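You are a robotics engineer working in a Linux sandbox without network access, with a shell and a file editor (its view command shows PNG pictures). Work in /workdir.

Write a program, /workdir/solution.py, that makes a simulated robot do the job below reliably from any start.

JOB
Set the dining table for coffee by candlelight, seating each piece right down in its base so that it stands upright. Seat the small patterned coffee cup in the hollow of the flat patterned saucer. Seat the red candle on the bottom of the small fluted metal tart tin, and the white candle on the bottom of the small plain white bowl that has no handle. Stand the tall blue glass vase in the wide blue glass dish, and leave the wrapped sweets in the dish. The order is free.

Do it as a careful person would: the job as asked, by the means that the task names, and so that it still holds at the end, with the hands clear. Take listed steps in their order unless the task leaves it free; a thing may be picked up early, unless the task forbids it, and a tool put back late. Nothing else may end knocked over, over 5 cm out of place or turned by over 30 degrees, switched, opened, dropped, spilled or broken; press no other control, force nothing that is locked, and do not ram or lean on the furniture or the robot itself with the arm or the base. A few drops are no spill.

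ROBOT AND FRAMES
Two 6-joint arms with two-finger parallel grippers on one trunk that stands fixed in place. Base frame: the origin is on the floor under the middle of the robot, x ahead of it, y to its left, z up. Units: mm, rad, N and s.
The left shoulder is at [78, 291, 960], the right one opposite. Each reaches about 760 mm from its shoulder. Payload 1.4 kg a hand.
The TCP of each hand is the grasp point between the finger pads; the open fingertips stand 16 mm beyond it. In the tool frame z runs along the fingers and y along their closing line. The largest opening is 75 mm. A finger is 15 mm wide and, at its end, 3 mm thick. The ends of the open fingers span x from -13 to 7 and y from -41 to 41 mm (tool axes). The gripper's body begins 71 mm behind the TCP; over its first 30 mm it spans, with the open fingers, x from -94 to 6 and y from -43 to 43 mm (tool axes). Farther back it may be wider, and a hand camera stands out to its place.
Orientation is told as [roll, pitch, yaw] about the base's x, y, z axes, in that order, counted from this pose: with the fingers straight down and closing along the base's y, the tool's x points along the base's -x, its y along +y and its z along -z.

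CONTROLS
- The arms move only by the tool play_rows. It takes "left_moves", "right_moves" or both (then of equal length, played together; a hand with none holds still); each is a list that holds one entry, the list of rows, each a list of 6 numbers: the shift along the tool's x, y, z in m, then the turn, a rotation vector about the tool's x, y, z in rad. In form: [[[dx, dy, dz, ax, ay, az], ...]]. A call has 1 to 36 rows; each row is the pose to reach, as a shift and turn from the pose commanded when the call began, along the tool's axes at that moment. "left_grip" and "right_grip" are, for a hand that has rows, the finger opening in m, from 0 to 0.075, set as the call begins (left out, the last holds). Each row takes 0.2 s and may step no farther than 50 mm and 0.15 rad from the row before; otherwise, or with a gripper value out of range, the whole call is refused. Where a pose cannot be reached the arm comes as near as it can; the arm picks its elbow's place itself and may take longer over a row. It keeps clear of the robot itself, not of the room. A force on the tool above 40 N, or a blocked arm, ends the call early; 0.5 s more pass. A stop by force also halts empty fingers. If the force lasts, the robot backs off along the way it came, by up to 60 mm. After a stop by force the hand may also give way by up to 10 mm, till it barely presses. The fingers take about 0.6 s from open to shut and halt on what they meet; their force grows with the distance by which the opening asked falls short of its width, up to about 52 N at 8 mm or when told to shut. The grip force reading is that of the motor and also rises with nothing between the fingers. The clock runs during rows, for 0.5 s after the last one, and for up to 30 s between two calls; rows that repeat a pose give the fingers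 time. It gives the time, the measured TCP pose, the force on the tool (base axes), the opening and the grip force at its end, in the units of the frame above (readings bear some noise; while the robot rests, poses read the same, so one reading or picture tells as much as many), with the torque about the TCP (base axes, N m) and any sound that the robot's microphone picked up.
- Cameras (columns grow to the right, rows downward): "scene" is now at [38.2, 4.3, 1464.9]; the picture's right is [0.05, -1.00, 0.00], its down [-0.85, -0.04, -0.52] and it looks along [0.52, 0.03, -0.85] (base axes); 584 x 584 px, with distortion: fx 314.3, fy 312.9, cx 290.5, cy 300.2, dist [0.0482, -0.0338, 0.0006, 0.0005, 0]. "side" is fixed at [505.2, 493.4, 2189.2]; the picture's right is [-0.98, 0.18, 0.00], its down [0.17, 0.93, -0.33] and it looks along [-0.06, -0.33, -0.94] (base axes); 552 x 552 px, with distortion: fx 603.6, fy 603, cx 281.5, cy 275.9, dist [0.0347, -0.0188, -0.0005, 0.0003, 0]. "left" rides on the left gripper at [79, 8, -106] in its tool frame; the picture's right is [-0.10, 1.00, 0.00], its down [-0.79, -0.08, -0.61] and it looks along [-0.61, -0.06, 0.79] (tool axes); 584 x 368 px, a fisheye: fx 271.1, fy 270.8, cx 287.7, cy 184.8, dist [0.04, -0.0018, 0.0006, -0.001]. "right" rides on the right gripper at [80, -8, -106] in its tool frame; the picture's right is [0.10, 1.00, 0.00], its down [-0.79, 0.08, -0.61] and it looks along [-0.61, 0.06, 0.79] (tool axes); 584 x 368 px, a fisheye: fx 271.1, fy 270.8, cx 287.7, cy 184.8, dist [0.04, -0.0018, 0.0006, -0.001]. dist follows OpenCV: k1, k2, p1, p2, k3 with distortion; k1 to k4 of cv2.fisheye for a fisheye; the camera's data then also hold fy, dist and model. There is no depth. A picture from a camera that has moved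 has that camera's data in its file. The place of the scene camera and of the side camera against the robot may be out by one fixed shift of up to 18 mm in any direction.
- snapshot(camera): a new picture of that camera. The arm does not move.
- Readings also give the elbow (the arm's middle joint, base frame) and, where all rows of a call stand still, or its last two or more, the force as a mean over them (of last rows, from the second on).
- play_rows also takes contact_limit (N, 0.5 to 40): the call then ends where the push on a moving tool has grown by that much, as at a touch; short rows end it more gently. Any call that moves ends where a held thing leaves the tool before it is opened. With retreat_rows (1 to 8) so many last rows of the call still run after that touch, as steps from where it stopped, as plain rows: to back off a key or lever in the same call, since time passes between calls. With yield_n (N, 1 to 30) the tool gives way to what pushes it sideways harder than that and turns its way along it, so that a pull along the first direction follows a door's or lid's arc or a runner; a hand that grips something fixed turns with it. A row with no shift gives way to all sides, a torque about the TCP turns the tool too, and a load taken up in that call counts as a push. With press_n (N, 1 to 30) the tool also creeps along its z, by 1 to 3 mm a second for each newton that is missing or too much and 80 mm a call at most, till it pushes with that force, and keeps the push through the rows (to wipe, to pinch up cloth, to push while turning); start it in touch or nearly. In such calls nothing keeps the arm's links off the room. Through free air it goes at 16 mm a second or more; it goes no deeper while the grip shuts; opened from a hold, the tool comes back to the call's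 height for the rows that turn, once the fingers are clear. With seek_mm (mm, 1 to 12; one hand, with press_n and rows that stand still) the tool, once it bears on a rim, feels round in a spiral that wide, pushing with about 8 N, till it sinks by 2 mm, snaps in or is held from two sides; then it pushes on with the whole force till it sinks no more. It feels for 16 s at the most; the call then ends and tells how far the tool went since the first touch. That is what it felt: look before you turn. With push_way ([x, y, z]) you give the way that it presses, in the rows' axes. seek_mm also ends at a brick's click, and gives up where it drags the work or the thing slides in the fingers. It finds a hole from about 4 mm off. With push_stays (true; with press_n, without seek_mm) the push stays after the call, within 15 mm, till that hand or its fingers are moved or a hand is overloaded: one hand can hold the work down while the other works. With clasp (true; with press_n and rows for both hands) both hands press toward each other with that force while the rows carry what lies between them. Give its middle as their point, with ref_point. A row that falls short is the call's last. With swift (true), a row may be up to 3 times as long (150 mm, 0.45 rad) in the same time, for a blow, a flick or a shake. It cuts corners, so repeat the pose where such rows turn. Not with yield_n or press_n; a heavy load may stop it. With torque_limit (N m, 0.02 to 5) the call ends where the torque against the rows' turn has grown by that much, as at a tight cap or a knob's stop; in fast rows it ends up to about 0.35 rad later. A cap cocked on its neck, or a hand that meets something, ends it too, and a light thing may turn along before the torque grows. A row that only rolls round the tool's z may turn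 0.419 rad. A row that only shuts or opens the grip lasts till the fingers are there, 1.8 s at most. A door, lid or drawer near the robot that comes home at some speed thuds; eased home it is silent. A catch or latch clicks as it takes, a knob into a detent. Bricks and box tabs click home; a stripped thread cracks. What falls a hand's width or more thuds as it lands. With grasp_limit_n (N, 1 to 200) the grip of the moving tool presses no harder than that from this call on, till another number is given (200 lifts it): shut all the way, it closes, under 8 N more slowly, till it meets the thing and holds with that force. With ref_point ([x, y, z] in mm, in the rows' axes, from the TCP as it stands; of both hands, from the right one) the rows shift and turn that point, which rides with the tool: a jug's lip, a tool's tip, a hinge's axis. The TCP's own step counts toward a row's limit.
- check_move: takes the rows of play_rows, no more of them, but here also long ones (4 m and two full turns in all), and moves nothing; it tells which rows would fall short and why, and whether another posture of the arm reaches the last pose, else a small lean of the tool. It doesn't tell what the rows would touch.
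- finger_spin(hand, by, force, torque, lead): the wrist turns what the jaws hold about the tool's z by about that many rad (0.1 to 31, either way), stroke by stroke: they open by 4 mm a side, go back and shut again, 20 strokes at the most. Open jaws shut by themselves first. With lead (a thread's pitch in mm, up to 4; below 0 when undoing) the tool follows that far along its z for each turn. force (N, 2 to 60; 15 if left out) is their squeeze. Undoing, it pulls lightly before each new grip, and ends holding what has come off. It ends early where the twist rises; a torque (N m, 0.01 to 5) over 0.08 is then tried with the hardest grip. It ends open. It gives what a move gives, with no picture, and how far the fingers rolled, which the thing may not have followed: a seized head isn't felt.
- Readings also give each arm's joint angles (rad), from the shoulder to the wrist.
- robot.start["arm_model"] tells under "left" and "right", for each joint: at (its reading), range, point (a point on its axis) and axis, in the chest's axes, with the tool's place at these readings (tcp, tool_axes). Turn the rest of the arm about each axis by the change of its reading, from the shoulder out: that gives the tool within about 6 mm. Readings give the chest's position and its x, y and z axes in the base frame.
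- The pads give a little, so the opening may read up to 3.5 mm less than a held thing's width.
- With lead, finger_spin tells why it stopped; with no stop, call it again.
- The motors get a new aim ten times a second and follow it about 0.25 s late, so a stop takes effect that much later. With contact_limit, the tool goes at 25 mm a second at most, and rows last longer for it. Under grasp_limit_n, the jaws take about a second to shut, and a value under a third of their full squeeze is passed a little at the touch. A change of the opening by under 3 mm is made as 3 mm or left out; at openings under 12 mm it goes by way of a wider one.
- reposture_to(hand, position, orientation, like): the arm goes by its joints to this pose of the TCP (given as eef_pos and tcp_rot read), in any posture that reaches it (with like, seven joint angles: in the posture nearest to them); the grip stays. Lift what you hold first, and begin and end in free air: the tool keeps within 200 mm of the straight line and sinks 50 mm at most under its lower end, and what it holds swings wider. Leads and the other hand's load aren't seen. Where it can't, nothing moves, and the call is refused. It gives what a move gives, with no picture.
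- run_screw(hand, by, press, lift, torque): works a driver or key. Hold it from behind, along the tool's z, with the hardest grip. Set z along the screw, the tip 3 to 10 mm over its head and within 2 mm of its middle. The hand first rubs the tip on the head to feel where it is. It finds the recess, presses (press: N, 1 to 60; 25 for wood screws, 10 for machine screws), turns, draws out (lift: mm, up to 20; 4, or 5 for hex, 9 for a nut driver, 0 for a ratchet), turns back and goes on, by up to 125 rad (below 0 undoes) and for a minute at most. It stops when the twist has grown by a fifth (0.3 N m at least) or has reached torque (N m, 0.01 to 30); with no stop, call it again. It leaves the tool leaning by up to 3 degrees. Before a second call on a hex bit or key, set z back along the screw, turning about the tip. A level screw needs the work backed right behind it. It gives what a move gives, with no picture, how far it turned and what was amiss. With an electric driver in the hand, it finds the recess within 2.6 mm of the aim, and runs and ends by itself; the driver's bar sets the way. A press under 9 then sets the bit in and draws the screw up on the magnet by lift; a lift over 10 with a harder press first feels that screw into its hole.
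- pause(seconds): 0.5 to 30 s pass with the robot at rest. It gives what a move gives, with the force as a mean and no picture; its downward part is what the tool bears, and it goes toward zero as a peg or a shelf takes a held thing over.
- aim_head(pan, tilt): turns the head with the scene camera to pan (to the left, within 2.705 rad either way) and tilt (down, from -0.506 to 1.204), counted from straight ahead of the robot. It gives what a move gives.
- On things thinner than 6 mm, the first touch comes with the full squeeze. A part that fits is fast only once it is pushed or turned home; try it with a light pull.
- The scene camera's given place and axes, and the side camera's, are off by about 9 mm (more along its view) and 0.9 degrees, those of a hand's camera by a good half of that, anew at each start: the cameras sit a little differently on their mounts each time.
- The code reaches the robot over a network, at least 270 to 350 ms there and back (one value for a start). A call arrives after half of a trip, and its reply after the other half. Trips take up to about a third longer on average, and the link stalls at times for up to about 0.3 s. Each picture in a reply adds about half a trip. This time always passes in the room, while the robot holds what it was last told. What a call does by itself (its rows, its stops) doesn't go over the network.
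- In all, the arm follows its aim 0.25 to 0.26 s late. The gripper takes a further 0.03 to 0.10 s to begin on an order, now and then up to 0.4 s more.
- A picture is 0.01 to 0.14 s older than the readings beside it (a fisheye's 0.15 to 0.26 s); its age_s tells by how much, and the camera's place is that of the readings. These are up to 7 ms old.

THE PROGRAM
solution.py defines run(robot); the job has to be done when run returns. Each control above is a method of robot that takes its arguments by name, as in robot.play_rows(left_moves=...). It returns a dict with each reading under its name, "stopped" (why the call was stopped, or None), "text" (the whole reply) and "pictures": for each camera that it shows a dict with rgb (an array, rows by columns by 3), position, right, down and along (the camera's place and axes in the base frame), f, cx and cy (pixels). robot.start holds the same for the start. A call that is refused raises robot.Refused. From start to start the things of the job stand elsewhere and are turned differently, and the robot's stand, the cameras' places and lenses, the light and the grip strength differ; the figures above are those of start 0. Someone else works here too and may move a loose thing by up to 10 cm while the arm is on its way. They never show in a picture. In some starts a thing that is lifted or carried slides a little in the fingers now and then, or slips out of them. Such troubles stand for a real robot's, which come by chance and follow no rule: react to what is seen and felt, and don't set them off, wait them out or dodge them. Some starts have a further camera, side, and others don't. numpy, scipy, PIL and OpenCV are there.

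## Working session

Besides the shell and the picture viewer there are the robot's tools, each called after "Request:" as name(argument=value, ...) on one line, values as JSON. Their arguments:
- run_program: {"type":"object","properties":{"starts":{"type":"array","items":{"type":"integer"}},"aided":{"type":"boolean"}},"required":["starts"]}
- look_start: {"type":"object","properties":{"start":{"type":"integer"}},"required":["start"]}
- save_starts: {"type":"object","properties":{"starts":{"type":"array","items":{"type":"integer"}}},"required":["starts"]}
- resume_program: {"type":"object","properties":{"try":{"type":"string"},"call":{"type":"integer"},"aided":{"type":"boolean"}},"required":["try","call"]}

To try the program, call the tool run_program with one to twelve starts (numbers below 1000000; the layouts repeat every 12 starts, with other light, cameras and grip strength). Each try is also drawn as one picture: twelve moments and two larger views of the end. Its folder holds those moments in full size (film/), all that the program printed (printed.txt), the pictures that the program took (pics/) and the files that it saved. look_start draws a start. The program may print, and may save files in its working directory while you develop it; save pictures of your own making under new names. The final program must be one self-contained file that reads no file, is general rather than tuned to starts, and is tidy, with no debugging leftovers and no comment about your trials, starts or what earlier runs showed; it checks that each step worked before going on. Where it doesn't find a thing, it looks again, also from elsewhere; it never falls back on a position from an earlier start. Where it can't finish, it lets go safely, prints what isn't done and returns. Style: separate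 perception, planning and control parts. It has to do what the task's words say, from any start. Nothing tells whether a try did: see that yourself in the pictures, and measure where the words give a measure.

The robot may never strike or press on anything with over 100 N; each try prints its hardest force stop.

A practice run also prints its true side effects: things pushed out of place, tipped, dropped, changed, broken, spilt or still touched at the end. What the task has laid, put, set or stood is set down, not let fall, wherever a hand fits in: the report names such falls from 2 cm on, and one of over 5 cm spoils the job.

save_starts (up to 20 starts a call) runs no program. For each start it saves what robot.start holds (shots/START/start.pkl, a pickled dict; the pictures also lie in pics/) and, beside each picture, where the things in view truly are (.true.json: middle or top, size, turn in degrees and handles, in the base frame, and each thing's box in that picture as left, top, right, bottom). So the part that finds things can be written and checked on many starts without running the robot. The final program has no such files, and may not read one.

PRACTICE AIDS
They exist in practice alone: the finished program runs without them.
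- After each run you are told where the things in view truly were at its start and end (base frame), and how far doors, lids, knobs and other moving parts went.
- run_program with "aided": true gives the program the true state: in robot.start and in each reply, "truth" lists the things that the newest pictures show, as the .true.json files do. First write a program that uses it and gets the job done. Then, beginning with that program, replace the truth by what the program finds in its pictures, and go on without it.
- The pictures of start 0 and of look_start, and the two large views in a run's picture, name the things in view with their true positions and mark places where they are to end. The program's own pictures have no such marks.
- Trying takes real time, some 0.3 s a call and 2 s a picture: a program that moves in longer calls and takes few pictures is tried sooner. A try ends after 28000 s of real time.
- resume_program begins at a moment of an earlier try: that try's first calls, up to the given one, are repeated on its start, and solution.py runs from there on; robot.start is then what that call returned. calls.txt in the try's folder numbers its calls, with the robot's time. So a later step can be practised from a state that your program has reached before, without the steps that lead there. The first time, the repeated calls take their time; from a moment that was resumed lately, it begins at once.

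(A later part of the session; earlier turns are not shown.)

```bash
cd /workdir; cat src/a_head.py src/b_vision.py
```

```text
"""Set the table for coffee: cup on saucer, candles in tin and bowl, vase in dish.

Perception   fits the outlines of the known things to the pictures, and from all these
             sightings works out both where the things are and how far the arms and the
             cameras lie from where they are read.
Planning     picks a hand, a slant of the tool and routes that are in reach and clear.
Control      plays joint paths as rows and makes up for the friction of the joints.
Job          carries each piece to its base, checks every step, and tries again if need be.

Lengths are in mm and angles in rad, in the base frame unless said otherwise.
"""
from copy import deepcopy
from dataclasses import dataclass, field
from functools import cached_property, lru_cache
from itertools import product

import cv2
import numpy as np
from scipy import ndimage
from scipy.optimize import linear_sum_assignment
from scipy.spatial.transform import Rotation

TABLE = 816.0
UP = np.array([0.0, 0.0, 1.0])
FINGERS_DOWN = np.diag([-1.0, 1.0, -1.0])
SIDES = {"left": 1, "right": -1}
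WIDE_OPEN = 75.0
STRETCHED = 0.3                 # the elbow's angle just short of straight
FINGER_EDGE = np.array([        # outline of a finger in tool axes, y counted from its pad
    [-46.5, 1.9, -31.8], [-17.6, 0.1, 1.0], [-4.7, 0, 15.6], [5.9, 0, 15.5], [6.7, 2.5, 15.2],
    [6.5, 7.4, -11.7], [6.8, 12.6, -24.8], [6.9, 22.3, -48.6], [10.3, 20.8, -56.1]])


class Trouble(Exception):
    """A step did not work out; the job takes stock and tries again."""


# ======================================================================================
# Geometry
# ======================================================================================

def turn(vector):
    return Rotation.from_rotvec(vector).as_matrix()


def turn_of(matrix):
    return Rotation.from_matrix(matrix).as_rotvec()


def unit(v):
    return v / (np.linalg.norm(v, axis=-1, keepdims=True) + 1e-12)


def skew(v):
    return np.array([[0, -v[2], v[1]], [v[2], 0, -v[0]], [-v[1], v[0], 0]])


def orthonormal(matrix):
    u, _, v = np.linalg.svd(np.array(matrix, float))
    return u @ v


def angle_between(a, b):
    return float(np.arctan2(np.linalg.norm(np.cross(a, b)), np.dot(a, b)))


def turn_onto(a, b):
    """The least rotation that takes the direction a to b."""
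    return turn(unit(np.cross(a, b)) * angle_between(a, b))


def heading(angle):
    return np.stack([np.cos(angle), np.sin(angle), np.zeros_like(angle)], -1)


def azimuth(v):
    return float(np.arctan2(v[1], v[0]))


def gap(a, b):
    """Distance between two places as seen from above."""
    return float(np.hypot(a[0] - b[0], a[1] - b[1]))


def tool_frame(yaw, slant):
    """Tool axes with a level closing line; the fingers slant from straight down toward yaw."""
    return turn([0, 0, yaw]) @ turn([0, -slant, 0]) @ FINGERS_DOWN


def damped_step(rates, error):
    return np.linalg.solve(rates @ np.swapaxes(rates, -1, -2) + 5 * np.eye(6), rates @ error[..., None])[..., 0]


class Chain:
    """Kinematics of one arm; the methods take any number of postures at once."""

    def __init__(self, model, chest, chest_axes):
        self.joints = [i for i, axis in enumerate(model["axis"]) if np.any(axis)]
        axes = orthonormal(chest_axes)
        self.rest = np.array(model["at"])[self.joints]
        self.limits = np.array(model["range"])[self.joints]
        self.limits[2, 0] = STRETCHED
        self.points = np.array(model["point"])[self.joints] @ axes + chest
        self.axes = unit(np.array(model["axis"])[self.joints] @ axes)
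        self.tcp = np.array(model["tcp"]) @ axes + chest
        self.frame = orthonormal((np.array(model["tool_axes"]) @ axes).T)
        self.pivot = self.points[0]
        self._cross = [skew(axis) for axis in self.axes]

    def forward(self, q):
        """TCP, tool axes, and a point and the direction of each joint's axis."""
        q = np.asarray(q, float)
        frame = np.broadcast_to(np.eye(3), q.shape[:-1] + (3, 3))
        shift = np.zeros(q.shape[:-1] + (3,))
        points, axes = [], []
        for i, cross in enumerate(self._cross):
            point = frame @ self.points[i] + shift
            points.append(point)
            axes.append(frame @ self.axes[i])
            angle = (q[..., i] - self.rest[i])[..., None, None]
            frame = frame @ (np.eye(3) + np.sin(angle) * cross + (1 - np.cos(angle)) * cross @ cross)
            shift = point - frame @ self.points[i]
        return frame @ self.tcp + shift, frame @ self.frame, np.stack(points, -2), np.stack(axes, -2)

    def inverse(self, tcp, frame, seed=None):
        """Joint angles for tool poses, elbow up, and whether each pose was met."""
        tcp, frame = np.asarray(tcp, float), np.asarray(frame, float)
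        if seed is None:
            way = tcp - self.pivot
            q = np.broadcast_to([0, 0.7, 1.3, 0.6, np.pi / 2, 0], tcp.shape[:-1] + (6,)).copy()
            q[..., 0] = np.arctan2(way[..., 1], way[..., 0]) * self.axes[0, 2]
        else:
            q = np.broadcast_to(seed, tcp.shape[:-1] + (6,)).copy()
        lever = 200.0
        for _ in range(30):
            at, now, points, axes = self.forward(q)
            twist = turn_of((frame @ np.swapaxes(now, -1, -2)).reshape(-1, 3, 3)).reshape(at.shape)
            error = np.concatenate([tcp - at, lever * twist], -1)
            miss = np.linalg.norm(error, axis=-1)
            if np.all(miss < 0.02):
                break
            rates = np.concatenate([np.cross(axes, at[..., None, :] - points), lever * axes], -1)
            step = damped_step(rates, error)
            at_stop = ((q <= self.limits[:, 0]) & (step < 0)) | ((q >= self.limits[:, 1]) & (step > 0))
            step = damped_step(rates * ~at_stop[..., None], error)
            step *= np.minimum(1, 0.4 / (np.abs(step).max(-1, keepdims=True) + 1e-9))
            q = np.clip(q + step, self.limits[:, 0], self.limits[:, 1])
        return q, miss < 0.3


# ======================================================================================
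# The things of the job
# ======================================================================================

@dataclass(frozen=True)
class Shape:
    """A round thing, given as (height, radius) pairs from its foot."""
    profile: tuple              # the outside
    lip: tuple                  # the edge that shows where the rim is seen against the thing itself
    line: tuple = None          # a thin dark ring painted on top
    seat: float = None          # of a base: the height of its inner bottom

    @property
    def height(self):
        return self.profile[-1][0]

    @property
    def middle(self):
        return self.height / 2

    @property
    def radius(self):
        return max(r for _, r in self.profile)


CANDLE = Shape(((0, 19.6), (44.2, 19.8)), lip=(44.8, 18.9))
SHAPES = {
    "red candle": CANDLE,
    "white candle": CANDLE,
    "cup": Shape(((0, 17.8), (6, 21.8), (14, 25.6), (30, 27.1), (54.3, 27.6)), lip=(54.6, 26.6)),
    "vase": Shape(((0, 34.4), (18, 54.4), (45, 62.6), (70, 59.9), (100, 43.3), (128, 22), (160, 20.2),
                   (195, 23.3), (215, 31.2), (229, 39.3)), lip=(229, 39.5)),
    "tin": Shape(((0, 24), (26, 39)), lip=(26.5, 39.2), seat=4),
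    "bowl": Shape(((0, 19.1), (9.2, 30.1), (19.6, 37.5), (35.7, 43.3)), lip=(35.6, 43.2), seat=9),
    "saucer": Shape(((0, 27.5), (13.8, 51.7)), lip=(14, 51.8), line=(14.4, 48.7), seat=6),
    "dish": Shape(((0, 79), (56.5, 177.4)), lip=(57.6, 176.5), seat=6),
}
BASE_OF = {"vase": "dish", "red candle": "tin", "white candle": "bowl", "cup": "saucer"}
CUP_HANDLE = ((43, 29), (41, 38), (39, 47), (31, 45), (23, 43), (21, 35), (19, 28))     # (height, radius)


@dataclass
class Pose:
    """Where a thing's foot is and which way its axis points."""
    foot: np.ndarray
    axis: np.ndarray = field(default_factory=UP.copy)

    @property
    def frame(self):
        return turn_onto(UP, self.axis)

    @property
    def lean(self):
        return angle_between(self.axis, UP)

    @property
    def fallen(self):
        return self.lean > 0.45

    def at(self, height):
        return self.foot + height * self.axis

    def carried(self, origin, frame):
        return Pose(origin + frame @ self.foot, frame @ self.axis)

    def within(self, origin, frame):
        return Pose((self.foot - origin) @ frame, self.axis @ frame)

    def moved(self, step, height):
        """The pose after a shift of the point at that height (step[:3]) and a turn about it (step[3:])."""
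        axis = turn(step[3:6]) @ self.axis
        return Pose(self.at(height) + step[:3] - height * axis, axis)

    def step_from(self, other, height):
        return np.r_[self.at(height) - other.at(height), np.cross(other.axis, self.axis)]


def seat_in(base, pose):
    return Pose(pose.at(SHAPES[base].seat))


def tipped(name, middle, lean, toward):
    """The pose of a piece with its middle there that leans by so much toward that direction."""
    axis = np.cos(lean) * UP + np.sin(lean) * heading(toward)
    return Pose(middle - SHAPES[name].middle * axis, axis)


def lying(name, place, toward):
    return tipped(name, np.r_[place[:2], TABLE + SHAPES[name].radius], np.pi / 2, toward)


def turned_twice(frame):
    """The 6 x 6 matrix that takes a shift and a turn from this frame's axes to the outer ones."""
    return np.kron(np.eye(2), frame)


@lru_cache
def hand_spheres(side, opening):
    """Centres and radii of balls that fill the hand, in tool axes."""
    balls = []
    corners = np.vstack([FINGER_EDGE[:-1], [[6, 0, -56], [6, 0, 15]]]) + [0, opening / 2 + 1, 0]
    for start, end in zip(corners, corners[1:]):
        for point in np.linspace(start, end, 1 + int(np.linalg.norm(end - start) / 8), endpoint=False):
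            balls += [[point[0], sign * point[1], point[2], 1.5] for sign in (1, -1)]
    reach = max(opening / 2 + 13, 31)
    for x in (-4, -31, -58, -84):
        balls += [[x, y, -70, 17] for y in np.linspace(-reach, reach, 4)]
        balls += [[x, y, -95, 19] for y in (-27, 0, 27)]
    balls += [[x, 0, -133 + 0.1 * x, 14] for x in (5, 22, 39, 56)]
    for across, down, along in product((-6, 6), repeat=3):
        balls.append([88 - 0.79 * down - 0.61 * along, 8 * SIDES[side] + across, -116 - 0.61 * down + 0.79 * along, 11])
    balls = np.array(balls, float)
    return balls[:, :3], balls[:, 3]


def arm_spheres(side, opening, tcp, frame, joints):
    """Centres and radii of balls that fill the hand and the links, for any number of postures."""
    centres, radii = hand_spheres(side, round(opening))
    centres, radii = [centres @ np.swapaxes(frame, -1, -2) + tcp[..., None, :]], [radii]
    for first, count, radius in ((1, 7, 55), (2, 7, 52), (3, 2, 48), (4, 3, 44)):
        share = np.linspace(0, 1, count)[:, None]
        centres.append(joints[..., first, None, :] * (1 - share) + joints[..., first + 1, None, :] * share)
        radii.append(np.full(count, radius))
    return np.concatenate(centres, -2), np.concatenate(radii)


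# ======================================================================================
# Perception: outlines in one picture
# ======================================================================================

DIRECTIONS = 12                 # edge directions told apart in a search


class Picture:
    """An image with its lens, the best known pose of its camera, and what hides parts of it."""

    def __init__(self, data):
        self._data = data
        self.image = cv2.GaussianBlur(data["rgb"].astype(np.float32), (0, 0), 0.7)
        self.size = np.array(self.image.shape[1::-1])
        self.eye = np.array(data["position"], float)
        self.frame = orthonormal(np.array([data["right"], data["down"], data["along"]]).T)
        self.focal = np.array([data["f"], data.get("fy", data["f"])])
        self.centre = np.array([data["cx"], data["cy"]])
        self.dist = np.array(data.get("dist", np.zeros(5)), float)
        self.fisheye = data.get("model") == "fisheye"
        self.blocked = np.zeros(self.image.shape[:2], np.uint8)
        if self.fisheye:
            rows, columns = np.indices(self.blocked.shape)
            self.blocked[np.hypot(columns - self.centre[0], rows - self.centre[1]) > 1.05 * self.focal[0]] = 1

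    def project(self, points):
        x, y, z = np.moveaxis((points - self.eye) @ self.frame, -1, 0)
        k = self.dist
        if self.fisheye:
            r = np.hypot(x, y) + 1e-9
            t = np.arctan2(r, z)
            t2 = np.minimum(t * t, 4)
            scale = t * (1 + t2 * (k[0] + t2 * (k[1] + t2 * (k[2] + t2 * k[3])))) / r
            return np.stack([x * scale, y * scale], -1) * self.focal + self.centre
        z = np.maximum(z, 1.0)
        x, y = x / z, y / z
        r2 = np.minimum(x * x + y * y, 2.2)
        scale = 1 + r2 * (k[0] + r2 * (k[1] + r2 * k[4]))
        return np.stack([x * scale + 2 * k[2] * x * y + k[3] * (r2 + 2 * x * x),
                         y * scale + 2 * k[3] * x * y + k[2] * (r2 + 2 * y * y)], -1) * self.focal + self.centre

    def project_with_rates(self, points):
        pixels = self.project(points + np.vstack([np.zeros(3), 0.01 * np.eye(3)])[:, None])
        return pixels[0], np.moveaxis(pixels[1:] - pixels[0], 0, -1) / 0.01

    def ray(self, pixel):
        lens = np.array([[self.focal[0], 0, self.centre[0]], [0, self.focal[1], self.centre[1]], [0, 0, 1]])
        undistort = cv2.fisheye.undistortPoints if self.fisheye else cv2.undistortPoints
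        x, y = undistort(np.array(pixel, float).reshape(1, 1, 2), lens, self.dist)[0, 0]
        return self.frame @ unit(np.array([x, y, 1]))

    def mm_per_pixel(self, point):
        return np.linalg.norm(point - self.eye) / self.focal[0]

    def sample(self, pixels):
        grid = np.atleast_2d(pixels[..., 0]).astype(np.float32), np.atleast_2d(pixels[..., 1]).astype(np.float32)
        colours = cv2.remap(self.image, *grid, cv2.INTER_LINEAR, borderMode=cv2.BORDER_REPLICATE)
        return colours.reshape(pixels.shape[:-1] + (3,))

    def shows(self, pixels):
        inside = np.all((pixels > 4) & (pixels < self.size - 5), -1)
        index = np.clip(np.round(pixels), 0, self.size - 1).astype(int)
        return inside & (self.blocked[index[..., 1], index[..., 0]] == 0)

    def block(self, points, margin):
        """Leave out the part of the image that the hull of these points covers."""
        pixels = np.round(np.clip(self.project(np.asarray(points, float)), -3000, 3000)).astype(np.int32)
        hull = cv2.convexHull(pixels)
        cv2.fillConvexPoly(self.blocked, hull, 1)
        cv2.polylines(self.blocked, [hull], True, 1, 2 * margin + 1)

    def block_spheres(self, centres, radii):
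        ahead = (centres - self.eye) @ self.frame[:, 2] > 0.55 * np.linalg.norm(centres - self.eye, axis=1)
        for centre, radius, pixel in zip(centres[ahead], radii[ahead], self.project(centres[ahead])):
            way = unit(centre - self.eye)
            size = (radius + 8) / self.mm_per_pixel(centre) / (1 if self.fisheye else way @ self.frame[:, 2]) ** 1.5
< truncated lines 353-507 >
...e]) for k in (-1, 0, 1)) / 3


def best_peaks(response, offsets, reach):
    """For each row the offset and the height of its strongest peak, near ones preferred."""
    peak = np.zeros(response.shape, bool)
    peak[:, 1:-1] = (response[:, 1:-1] >= response[:, 2:]) & (response[:, 1:-1] >= response[:, :-2])
    merit = peak * np.sqrt(response) * np.exp(-0.5 * (offsets / (0.8 * reach)) ** 2)
    rows, i = np.arange(len(response)), np.clip(merit.argmax(1), 1, len(offsets) - 2)
    before, top, after = response[rows, i - 1], response[rows, i], response[rows, i + 1]
    between = np.clip(0.5 * (before - after) / np.minimum(before - 2 * top + after, -1e-6), -0.5, 0.5)
    return offsets[i] + between * (offsets[1] - offsets[0]), top * peak[rows, i]


def nearest_edges(picture, outline, reach):
    """How far along its normal each outline point finds an edge, and how much that edge counts."""
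    offsets = np.arange(-reach - 2, reach + 2.01, 0.5)
    colours = cross_sections(picture, outline.pixels, outline.normals, offsets)
    step = np.linalg.norm(colours[:, 5:-3] - colours[:, 3:-5], axis=2)
    red = colours[..., 0]
    trough = np.maximum((red[:, 8:] + red[:, :-8]) / 2 - red[:, 4:-4], 0)
    shift, strength = best_peaks(np.where(outline.painted[:, None], trough, step), offsets[4:-4], reach)
    return shift, np.minimum(strength / (10 + 3 * picture.grain), 1) ** 2


@dataclass
class Fit:
    """A thing fitted to a picture: normal equations are for a shift of its middle and a turn about it."""
    pose: Pose
    score: float
    share: float
    normal: np.ndarray
    pull: np.ndarray


def score_of(fit):
    return fit.score if fit else 0.0


def fit_outline(picture, name, guess, others, spread, start=None, reaches=(5, 4, 3, 2.5, 2.5)):
    """Fit a thing's pose near a guess whose 6 x 6 covariance is spread; None if too little shows."""
    middle = SHAPES[name].middle
    pose, swell = start or guess, 0.0
    prior = np.zeros((7, 7))
    prior[:6, :6] = np.linalg.inv(spread)
    swell_prior = 1 / (0.3 + 0.2 * picture.mm_per_pixel(guess.foot)) ** 2
    for reach in reaches:
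        outline = Outline(picture, name, pose, others)
        if len(outline) < 12:
            return None
        widening = (outline.rates * outline.radial).sum(1)
        shift, weight = nearest_edges(picture, outline, reach)
        miss = shift - swell * widening
        agreement = weight / (1 + (miss / (reach / 2.5)) ** 2)
        trust = agreement * min(1.0, 40 / len(outline))
        rates = np.c_[outline.rates, np.cross(outline.points - pose.at(middle), outline.rates), widening]
        normal, pull = rates.T @ (rates * trust[:, None]), rates.T @ (trust * shift)
        normal[6, 6] += swell_prior
        step = np.linalg.solve(normal + prior, pull - prior @ np.r_[pose.step_from(guess, middle), 0])
        pose, swell = pose.moved(step, middle), step[6]
    coupling = normal[:6, 6] / normal[6, 6]
    normal, pull = normal[:6, :6] - np.outer(coupling, normal[6, :6]), pull[:6] - coupling * pull[6]
    outline = Outline(picture, name, pose, others)
    score = float(outline.match_map(picture, 1).max())
    return Fit(pose, score, outline.share, normal, pull - normal @ step[:6])


def spread_of(across, height, lean):
    return np.diag(np.square([across, across, height, lean, lean, lean]))


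def shifted_pose(picture, name, pose, shift):
    """The pose at the same height whose middle shows shifted by so many pixels; None above the horizon."""
    middle = pose.at(SHAPES[name].middle)
    way = picture.ray(picture.project(middle) + shift)
    distance = np.linalg.norm(middle - picture.eye)
    level = (middle[2] - picture.eye[2]) / way[2] if abs(way[2]) > 1e-6 else distance
    return Pose(pose.foot + picture.eye + way * np.clip(level, 0.9 * distance, 1.1 * distance) - middle, pose.axis)


def peak_shifts(scores, count):
    """The best few local maxima of a square map, as (score, shift from its middle)."""
    rows, columns = np.nonzero(scores == ndimage.maximum_filter(scores, 5))
    order = np.argsort(-scores[rows, columns])[:count]
    return [(scores[rows[i], columns[i]], np.array([columns[i], rows[i]]) - len(scores) // 2) for i in order]


def track(picture, name, guess, others, spread, reach):
    """Fit a thing that should show within reach pixels of where the guess puts it."""
    outline = Outline(picture, name, guess, others)
    if len(outline) < 12 or (outline.share < 0.25 and len(outline) < 40):
        return None
    scores = outline.match_map(picture, reach)
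    off = np.arange(-reach, reach + 1) / reach
    leads = peak_shifts(scores * (1 - 0.1 * (off[:, None] ** 2 + off ** 2)), 1 + reach // 20)
    return max((fit_outline(picture, name, guess, others, spread, shifted_pose(picture, name, guess, shift))
                for _, shift in leads), key=score_of)


def colour_shares(picture, name, pose, others):
    """The shares of each kind of colour within a thing's outline, and in a band around it."""
    hull = cv2.convexHull(np.round(Outline(picture, name, pose, {}).whole).astype(np.int32))
    inside = np.zeros(picture.blocked.shape, np.uint8)
    cv2.fillConvexPoly(inside, hull, 1)
    band = int(np.clip(8 / picture.mm_per_pixel(pose.foot), 3, 10))
    around = cv2.dilate(inside, np.ones((2 * band + 3,) * 2, np.uint8)) - cv2.dilate(inside, np.ones((3, 3), np.uint8))
    inside = cv2.erode(inside, np.ones((3, 3), np.uint8))
    free = (picture.blocked == 0).astype(np.uint8)
    for other, where in others.items():
        if SHAPES[other].seat is None and gap(where.foot, picture.eye) < gap(pose.foot, picture.eye) + 15:
            cover = np.round(Outline(picture, other, where, {}).whole).astype(np.int32)
            cv2.fillConvexPoly(free, cv2.convexHull(cover), 0)
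    within, beside = (picture.image[(region & free) > 0] / picture.cloth for region in (inside, around))
    if len(within) < 10 or len(beside) < 10:
        return None
    light = np.clip(np.percentile(beside.min(1), 70), 0.6, 1.5)

    def shares(colours):
        red, green, blue = (colours / light).T + 0.02
        top, low = np.max([red, green, blue], 0), np.min([red, green, blue], 0)
        kinds = {"blue": (blue > 1.25 * red) & (blue > 1.25 * green),
                 "red": (red > 1.6 * green) & (red > 1.5 * blue) & (red > 0.35),
                 "cream": (blue < 0.93 * red) & (blue > 0.7 * red) & (green > 0.88 * red) & (red > 0.75),
                 "dark": (top < 0.68) & (low > 0.7 * top),
                 "pale": (top >= 0.68) & (low > 0.8 * top),
                 "painted": ((blue > 1.05 * red) | (red > 1.09 * green) | (green > 1.06 * red)) & (top > 0.55)}
        return {kind: float(mask.mean()) for kind, mask in kinds.items()}

    return shares(within), shares(beside)


LOOKS = {
    "vase": lambda own, near: own["blue"] > 0.55 and near["blue"] < 0.8,
    "dish": lambda own, near: own["blue"] > 0.45 and near["blue"] < 0.3,
    "red candle": lambda own, near: own["red"] > 0.55 and near["red"] < 0.3,
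    "white candle": lambda own, near: own["cream"] > 0.5 and own["painted"] < 0.1,
    "cup": lambda own, near: own["blue"] < 0.1 and own["red"] < 0.1 and 0.03 < own["painted"] < 0.45,
    "tin": lambda own, near: own["dark"] > 0.4 and own["painted"] < 0.04 and near["dark"] < 0.55,
    "saucer": lambda own, near: own["pale"] > 0.75 and 0.02 < own["painted"] < 0.4,
    "bowl": lambda own, near: own["pale"] > 0.5 and own["painted"] < 0.25 and own["cream"] < 0.6,
}


def looks_like(picture, name, pose, others):
    shares = colour_shares(picture, name, pose, others)
    return shares is not None and LOOKS[name](*shares)


def overlaps(name, pose, others):
    """Whether a thing at this pose would stand in another, its own piece or base aside."""
    for other, where in others.items():
        if BASE_OF.get(name) != other and BASE_OF.get(other) != name and max(pose.foot[2], where.foot[2]) < TABLE + 15:
            if gap(pose.foot, where.foot) < 0.75 * (SHAPES[name].radius + SHAPES[other].radius):
                return True
    return False


def search(picture, name, template, others, middle, extent, spread):
    """Fits of a thing that lies like the template within extent of middle; the best come first."""
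    height = SHAPES[name].middle
    tile = 0.16 * np.linalg.norm(np.r_[middle[:2], TABLE] - picture.eye)
    leads = []
    for dx in np.arange(-np.ceil(extent[0] / tile), np.ceil(extent[0] / tile) + 1) * tile:
        for dy in np.arange(-np.ceil(extent[1] / tile), np.ceil(extent[1] / tile) + 1) * tile:
            pose = Pose(np.array([middle[0] + dx, middle[1] + dy, template.foot[2]]), template.axis)
            if gap(pose.foot, picture.eye) < 40 + SHAPES[name].radius and picture.eye[2] < TABLE + 300:
                continue
            outline = Outline(picture, name, pose, {})
            if outline.share < 0.3 or len(outline) < 12:
                continue
            reach = int(np.clip(0.6 * tile / picture.mm_per_pixel(pose.at(height)), 8, 45))
            for score, shift in peak_shifts(outline.match_map(picture, reach) * outline.share ** 0.5, 3):
                leads.append((score, shifted_pose(picture, name, pose, shift)))
    tried, fits = [], []
    for _, pose in sorted(leads, key=lambda lead: -lead[0])[:150]:
        if any(gap(pose.foot, foot) < 10 for foot in tried) or overlaps(name, pose, others):
            continue
        tried.append(pose.foot)
        if len(tried) < 60 and looks_like(picture, name, pose, others):
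            fit = fit_outline(picture, name, pose, others, spread)
            if fit and fit.share > 0.45 and looks_like(picture, name, fit.pose, others):
                fits.append(fit)
            if len(fits) == 4:
                break
    return sorted(fits, key=lambda fit: -fit.score)


def search_dropped(picture, name, others, middle, extent):
    """The best fit, if there is any, of a piece that may have come to rest in any attitude."""
    loosely = spread_of(8, 6, 0.15)
    turns = np.arange(24) * np.pi / 12
    templates = [Pose(TABLE * UP)] + [lying(name, middle, toward) for toward in turns[:12:2]]
    fits = [fit for template in templates for fit in search(picture, name, template, others, middle, extent, loosely)]
    if not fits:
        return []
    centre = max(fits, key=score_of).pose.at(SHAPES[name].middle)
    guesses = [tipped(name, centre, lean, toward) for lean in (0.4, 0.8, 1.2, np.pi / 2) for toward in turns]
    reach = int(8 / picture.mm_per_pixel(centre)) + 3
    fits += [fit for guess in guesses if (fit := track(picture, name, guess, others, loosely, reach))]
    return [max(fits, key=score_of)]


def wick_evidence(picture, name, pose, others):
    """How much the picture speaks for a candle's wick being at the top of this pose rather than at its foot."""
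    def dark_line(heights):
        points = np.array([pose.at(height) for height in heights])
        pixels, rates = picture.project_with_rates(points)
        if not (picture.shows(pixels) & unhidden(picture, points, {**others, name: pose})).all():
            return 0.0
        across = rates @ unit(np.cross(pose.axis, points[0] - picture.eye))
        line = pixels[:, None] + across[:, None] * np.arange(-6, 6.1, 0.5)[:, None]
        grey = picture.sample(line).max(2).mean(0) + 10
        return min((1 - grey[5:-5] / np.minimum(grey[:-10], grey[10:])).max(), 0.4) - 0.15

    beyond = np.array([3, 4.5, 6])
    return dark_line(CANDLE.height + beyond) - dark_line(-beyond)


def handle_evidence(picture, pose, angles):
    """For each direction, how much the picture speaks for the cup's golden handle lying that way."""
    heights, radii = np.array(CUP_HANDLE).T
    local = heading(angles)[:, None] * radii[:, None] + UP * heights[:, None]
    points = (local @ pose.frame.T + pose.foot).reshape(-1, 3)
    pixels = picture.project(points)
    seen = picture.shows(pixels) & unhidden(picture, points, {"cup": pose})
    red, green, blue = (picture.sample(pixels) / picture.cloth).T + 0.02
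    golden = np.clip(((red + green) / 2 - blue) / red / 0.3, 0, 1) * (green > 0.6 * red) * (green < 1.05 * red)
    return (seen * (golden - 0.3)).reshape(len(angles), -1).mean(1)


def finger_points(opening):
    """Points along both fingers' outlines, their tangents, and which finger each is on (tool axes)."""
    points, tangents, signs = [], [], []
    for sign in (1, -1):
        corners = (FINGER_EDGE + [0, opening / 2, 0]) * [1, sign, 1]
        for start, end in zip(corners, corners[1:]):
            count = max(3, int(np.linalg.norm(end - start) / 3))
            points += [start + (end - start) * (i + 0.5) / count for i in range(count)]
            tangents += [end - start] * count
            signs += [sign] * count
    return np.array(points), np.array(tangents), np.array(signs)


def fit_fingers(picture, opening):
    """Correct the pose of a hand camera, given in tool axes, by the dark fingers; tells how well they fit."""
    points, tangents, signs = finger_points(opening)
    eye, frame = picture.eye.copy(), picture.frame.copy()
    prior = np.diag(1 / np.square([6, 6, 6, 0.005, 0.005, 0.005]))
    for reach in (22, 18, 14, 10, 7, 5, 4, 3, 2.5, 2.5):
        pixels, rates = picture.project_with_rates(points)
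        along = unit(np.einsum("nij,nj->ni", rates, tangents))
        inward = np.c_[-along[:, 1], along[:, 0]] * signs[:, None]
        offsets = np.arange(-reach - 2, reach + 2.01, 0.5)
        grey = cross_sections(picture, pixels, inward, offsets).max(2)
        darkening = np.maximum(grey[:, 3:-5] - grey[:, 5:-3], 0) * np.clip((135 - grey[:, 8:]) / 30, 0, 1)
        shift, strength = best_peaks(darkening, offsets[4:-4], reach)
        weight = np.minimum(strength / 25, 1) ** 2 / (1 + (shift / (reach / 3)) ** 2)
        across = np.einsum("ni,nij->nj", inward, rates)
        rows = -np.c_[across, np.cross(points - picture.eye, across)]
        off = np.r_[picture.eye - eye, turn_of(picture.frame @ frame.T)]
        step = np.linalg.solve(rows.T @ (rows * weight[:, None]) + prior, rows.T @ (weight * shift) - prior @ off)
        picture.eye, picture.frame = picture.eye + step[:3], turn(step[3:]) @ picture.frame
    near_tip = points[:, 2] > -15
    return min(weight[near_tip & (signs == sign)].mean() for sign in (1, -1))


def block_gripper(picture, tcp, frame, opening):
    """Mark what the hand itself covers in the picture of its own camera."""
    for sign in (1, -1):
        finger = (np.vstack([FINGER_EDGE, [[-80, 3, -60], [6, 25, -66], [6, 0, -60]]]) + [0, opening / 2, 0])
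        finger = finger * [1, sign, 1]
        picture.block(finger[1:6] @ frame.T + tcp, 3)
        picture.block(finger[[0, 1, 5, 6, 7, 8, 9, 10, 11]] @ frame.T + tcp, 4)
    body = [[x, y, z] for x, z in ((9, -55), (9, -80), (-20, -135), (-90, -55)) for y in np.linspace(-45, 45, 5)]
    picture.block(np.array(body) @ frame.T + tcp, 4)
```

```bash
cd /workdir; sed -n 76,235p src/b_vision.py
```

```text
        for centre, radius, pixel in zip(centres[ahead], radii[ahead], self.project(centres[ahead])):
            way = unit(centre - self.eye)
            size = (radius + 8) / self.mm_per_pixel(centre) / (1 if self.fisheye else way @ self.frame[:, 2]) ** 1.5
            cv2.circle(self.blocked, tuple(int(v) for v in np.round(pixel)), int(size) + 2, 1, -1)

    def clearest_for(self, name):
        """The view to fit a thing in. From near by the vase is full of reflections, so only its blue counts."""
        if name != "vase" or not self.fisheye:
            return self
        view = self._blue_only
        view.eye, view.frame, view.blocked = self.eye, self.frame, self.blocked
        return view

    @cached_property
    def _blue_only(self):
        red, green, blue = np.moveaxis(self.image, -1, 0)
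        tint = np.clip(9 * (blue - np.maximum(red, green)) / (blue + 25) - 0.5, 0, 1)
        return Picture({**self._data, "rgb": np.dstack([200 * ndimage.grey_closing(tint, 11)] * 3)})

    @cached_property
    def cloth(self):
        """Colour of the tablecloth."""
        x, y = np.meshgrid(np.arange(400, 1100, 15.0), np.arange(-650, 650, 15.0))
        pixels = self.project(np.stack([x, y, np.full_like(x, TABLE)], -1).reshape(-1, 3))
        colours = self.sample(pixels)[self.shows(pixels)]
        colours = colours[(colours.min(1) > 0.7 * colours.max(1)) & (colours.min(1) > 70) & (colours.max(1) < 250)]
        return np.median(colours, 0) if len(colours) > 20 else np.full(3, 180.0)

    @cached_property
    def _gradients(self):
        gx, gy = cv2.Sobel(self.image, -1, 1, 0) / 8, cv2.Sobel(self.image, -1, 0, 1) / 8
        return (gx * gx).sum(2), (gx * gy).sum(2), (gy * gy).sum(2)

    @cached_property
    def grain(self):
        """Size of the gradients that the image noise makes."""
        xx, _, yy = self._gradients
        return float(np.sqrt(np.percentile((xx + yy)[(self.blocked == 0) & (self.image.max(2) < 245)], 30)))

    @cached_property
    def edges(self):
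        """For each direction, how surely each pixel lies on a crisp edge with that normal (0 to 1)."""
        xx, xy, yy = self._gradients
        maps = []
        for angle in np.arange(DIRECTIONS) * np.pi / DIRECTIONS:
            c, s = np.cos(angle), np.sin(angle)
            power = np.maximum(xx * c * c + 2 * xy * c * s + yy * s * s, 0).astype(np.float32)
            slope = np.sqrt(power)
            before, after = (cv2.warpAffine(slope, np.array([[1, 0, d * c], [0, 1, d * s]]), slope.shape[::-1])
                             for d in (-2.3, 2.3))
            crisp = np.maximum(slope - 1.5 * np.minimum(before, after), 0)
            strength = crisp ** 2 / (crisp ** 2 + (1.8 + self.grain) ** 2)
            maps.append(cv2.GaussianBlur(strength * (power / (xx + yy + 1e-6)) ** 4, (0, 0), 0.9))
        return np.array(maps) * (self.blocked == 0)


def hidden_by(shape, points, eye, margin):
    """Which points the shape hides from the eye, all in the shape's own frame."""
    z, r = np.array(shape.profile).T
    ways = eye - points
    lengths = np.linalg.norm(ways, axis=1, keepdims=True)
    ways = ways / lengths
    span = np.hypot(r.max(), z[-1] / 2) + abs(margin)
    nearest = ((UP * z[-1] / 2 - points) * ways).sum(1, keepdims=True)
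    probes = points[:, None] + ways[:, None] * np.clip(nearest + np.linspace(-span, span, 40), 0, lengths)[..., None]

    def inside(p):
        return ((p[..., 2] > -margin) & (p[..., 2] < z[-1] + margin)
                & (np.hypot(p[..., 0], p[..., 1]) < np.interp(p[..., 2], z, r) + margin))

    hidden = inside(probes).any(1)
    if shape.seat is not None and margin > 0:
        exits = points + ways * ((z[-1] - points[:, 2]) / np.maximum(ways[:, 2], 1e-3))[:, None]
        hidden &= ~(inside(points) & (np.hypot(exits[:, 0], exits[:, 1]) < r[-1] - 2 * margin))
    return hidden


def contour(shape, eye, step):
    """Points, tangents and a painted-line flag along the edges that show from the eye (own frame)."""
    z, r = np.array(shape.profile).T
    facing = azimuth(eye)
    slopes = np.diff(r) / np.diff(z)
    grazing = np.arccos(np.clip((r[:-1] + slopes * (eye[2] - z[:-1])) / max(np.hypot(*eye[:2]), 1e-6), -1, 1))
    bounds = np.r_[np.pi * (eye[2] < 0), grazing, np.pi * (eye[2] > z[-1])]

    def arc(height, radius, start, end, painted=0):
        count = int(round(abs(end - start) * radius / step))
        off = start + (end - start) * (np.arange(count) + 0.5) / max(count, 1)
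        angles = facing + np.r_[off, -off]
        return np.c_[radius * heading(angles) + height * UP, heading(angles + np.pi / 2), np.full(2 * count, painted)]

    def flank(i, angle):
        start, end = r[i] * heading(angle) + z[i] * UP, r[i + 1] * heading(angle) + z[i + 1] * UP
        count = max(1, int(round(np.linalg.norm(end - start) / step)))
        share = (np.arange(count)[:, None] + 0.5) / count
        return np.c_[start + share * (end - start), np.tile(unit(end - start), (count, 1)), np.zeros(count)]

    convex = np.r_[True, np.diff(slopes) < 0, True]
    parts = [arc(z[i], r[i], bounds[i], bounds[i + 1]) for i in np.flatnonzero(convex)]
    parts += [flank(i, facing + sign * a) for i, a in enumerate(grazing) if 0 < a < np.pi for sign in (1, -1)]
    rows = np.vstack(parts)
    rows = rows[~hidden_by(shape, rows[:, :3], eye, -0.6)]
    if eye[2] < 0:
        rows = np.vstack([rows, arc(0, r[0], 0, grazing[0])])
    if eye[2] > z[-1]:
        rows = np.vstack([rows, arc(*shape.lip, 0, grazing[-1])])
        if shape.line:
            rows = np.vstack([rows, arc(*shape.line, 0, np.pi, 1)])
    return rows[:, :3], rows[:, 3:6], rows[:, 6] > 0


def unhidden(picture, points, others):
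    seen = np.ones(len(points), bool)
    for name, pose in others.items():
        frame = pose.frame
        seen &= ~hidden_by(SHAPES[name], (points - pose.foot) @ frame, (picture.eye - pose.foot) @ frame, 2.0)
    return seen


class Outline:
    """The edge points of a thing at a pose that are in view, and how they move with it."""

    def __init__(self, picture, name, pose, others):
        shape, frame = SHAPES[name], pose.frame
        step = max(2.5 * picture.mm_per_pixel(pose.at(shape.middle)), shape.radius / 25)
        local, tangents, painted = contour(shape, (picture.eye - pose.foot) @ frame, step)
        points = local @ frame.T + pose.foot
        pixels, rates = picture.project_with_rates(points)
        seen = picture.shows(pixels)
        seen[seen] = unhidden(picture, points[seen], others)
        along = unit(np.einsum("nij,nj->ni", rates, tangents @ frame.T))
        self.whole = pixels
        self.share = seen.mean() if len(seen) else 0.0
        self.points, self.pixels, self.painted = points[seen], pixels[seen], painted[seen]
        self.normals = np.c_[-along[:, 1], along[:, 0]][seen]
        self.rates = np.einsum("ni,nij->nj", self.normals, rates[seen])
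        self.radial = (unit(local * [1, 1, 0]) @ frame.T)[seen]

    def __len__(self):
        return len(self.points)

    def match_map(self, picture, reach):
        """The mean edge evidence along the outline for each shift of up to reach pixels."""
        bins = np.round(np.arctan2(self.normals[:, 1], self.normals[:, 0]) / np.pi * DIRECTIONS).astype(int)
        total = np.zeros((2 * reach + 1, 2 * reach + 1), np.float32)
        for k, (x, y) in zip(bins % DIRECTIONS, np.round(self.pixels).astype(int)):
            left, top = max(x - reach, 0), max(y - reach, 0)
            patch = picture.edges[k, top:y + reach + 1, left:x + reach + 1]
            left, top = left - x + reach, top - y + reach
            total[top:top + patch.shape[0], left:left + patch.shape[1]] += patch
        return total / max(len(self), 1)


def cross_sections(picture, pixels, normals, offsets):
    """Colours across edge points, at the given offsets along their normals."""
    along = np.c_[normals[:, 1], -normals[:, 0]]
    line = pixels[:, None] + normals[:, None] * offsets[:, None]
    return sum(picture.sample(line + k * along[:, None]) for k in (-1, 0, 1)) / 3
```

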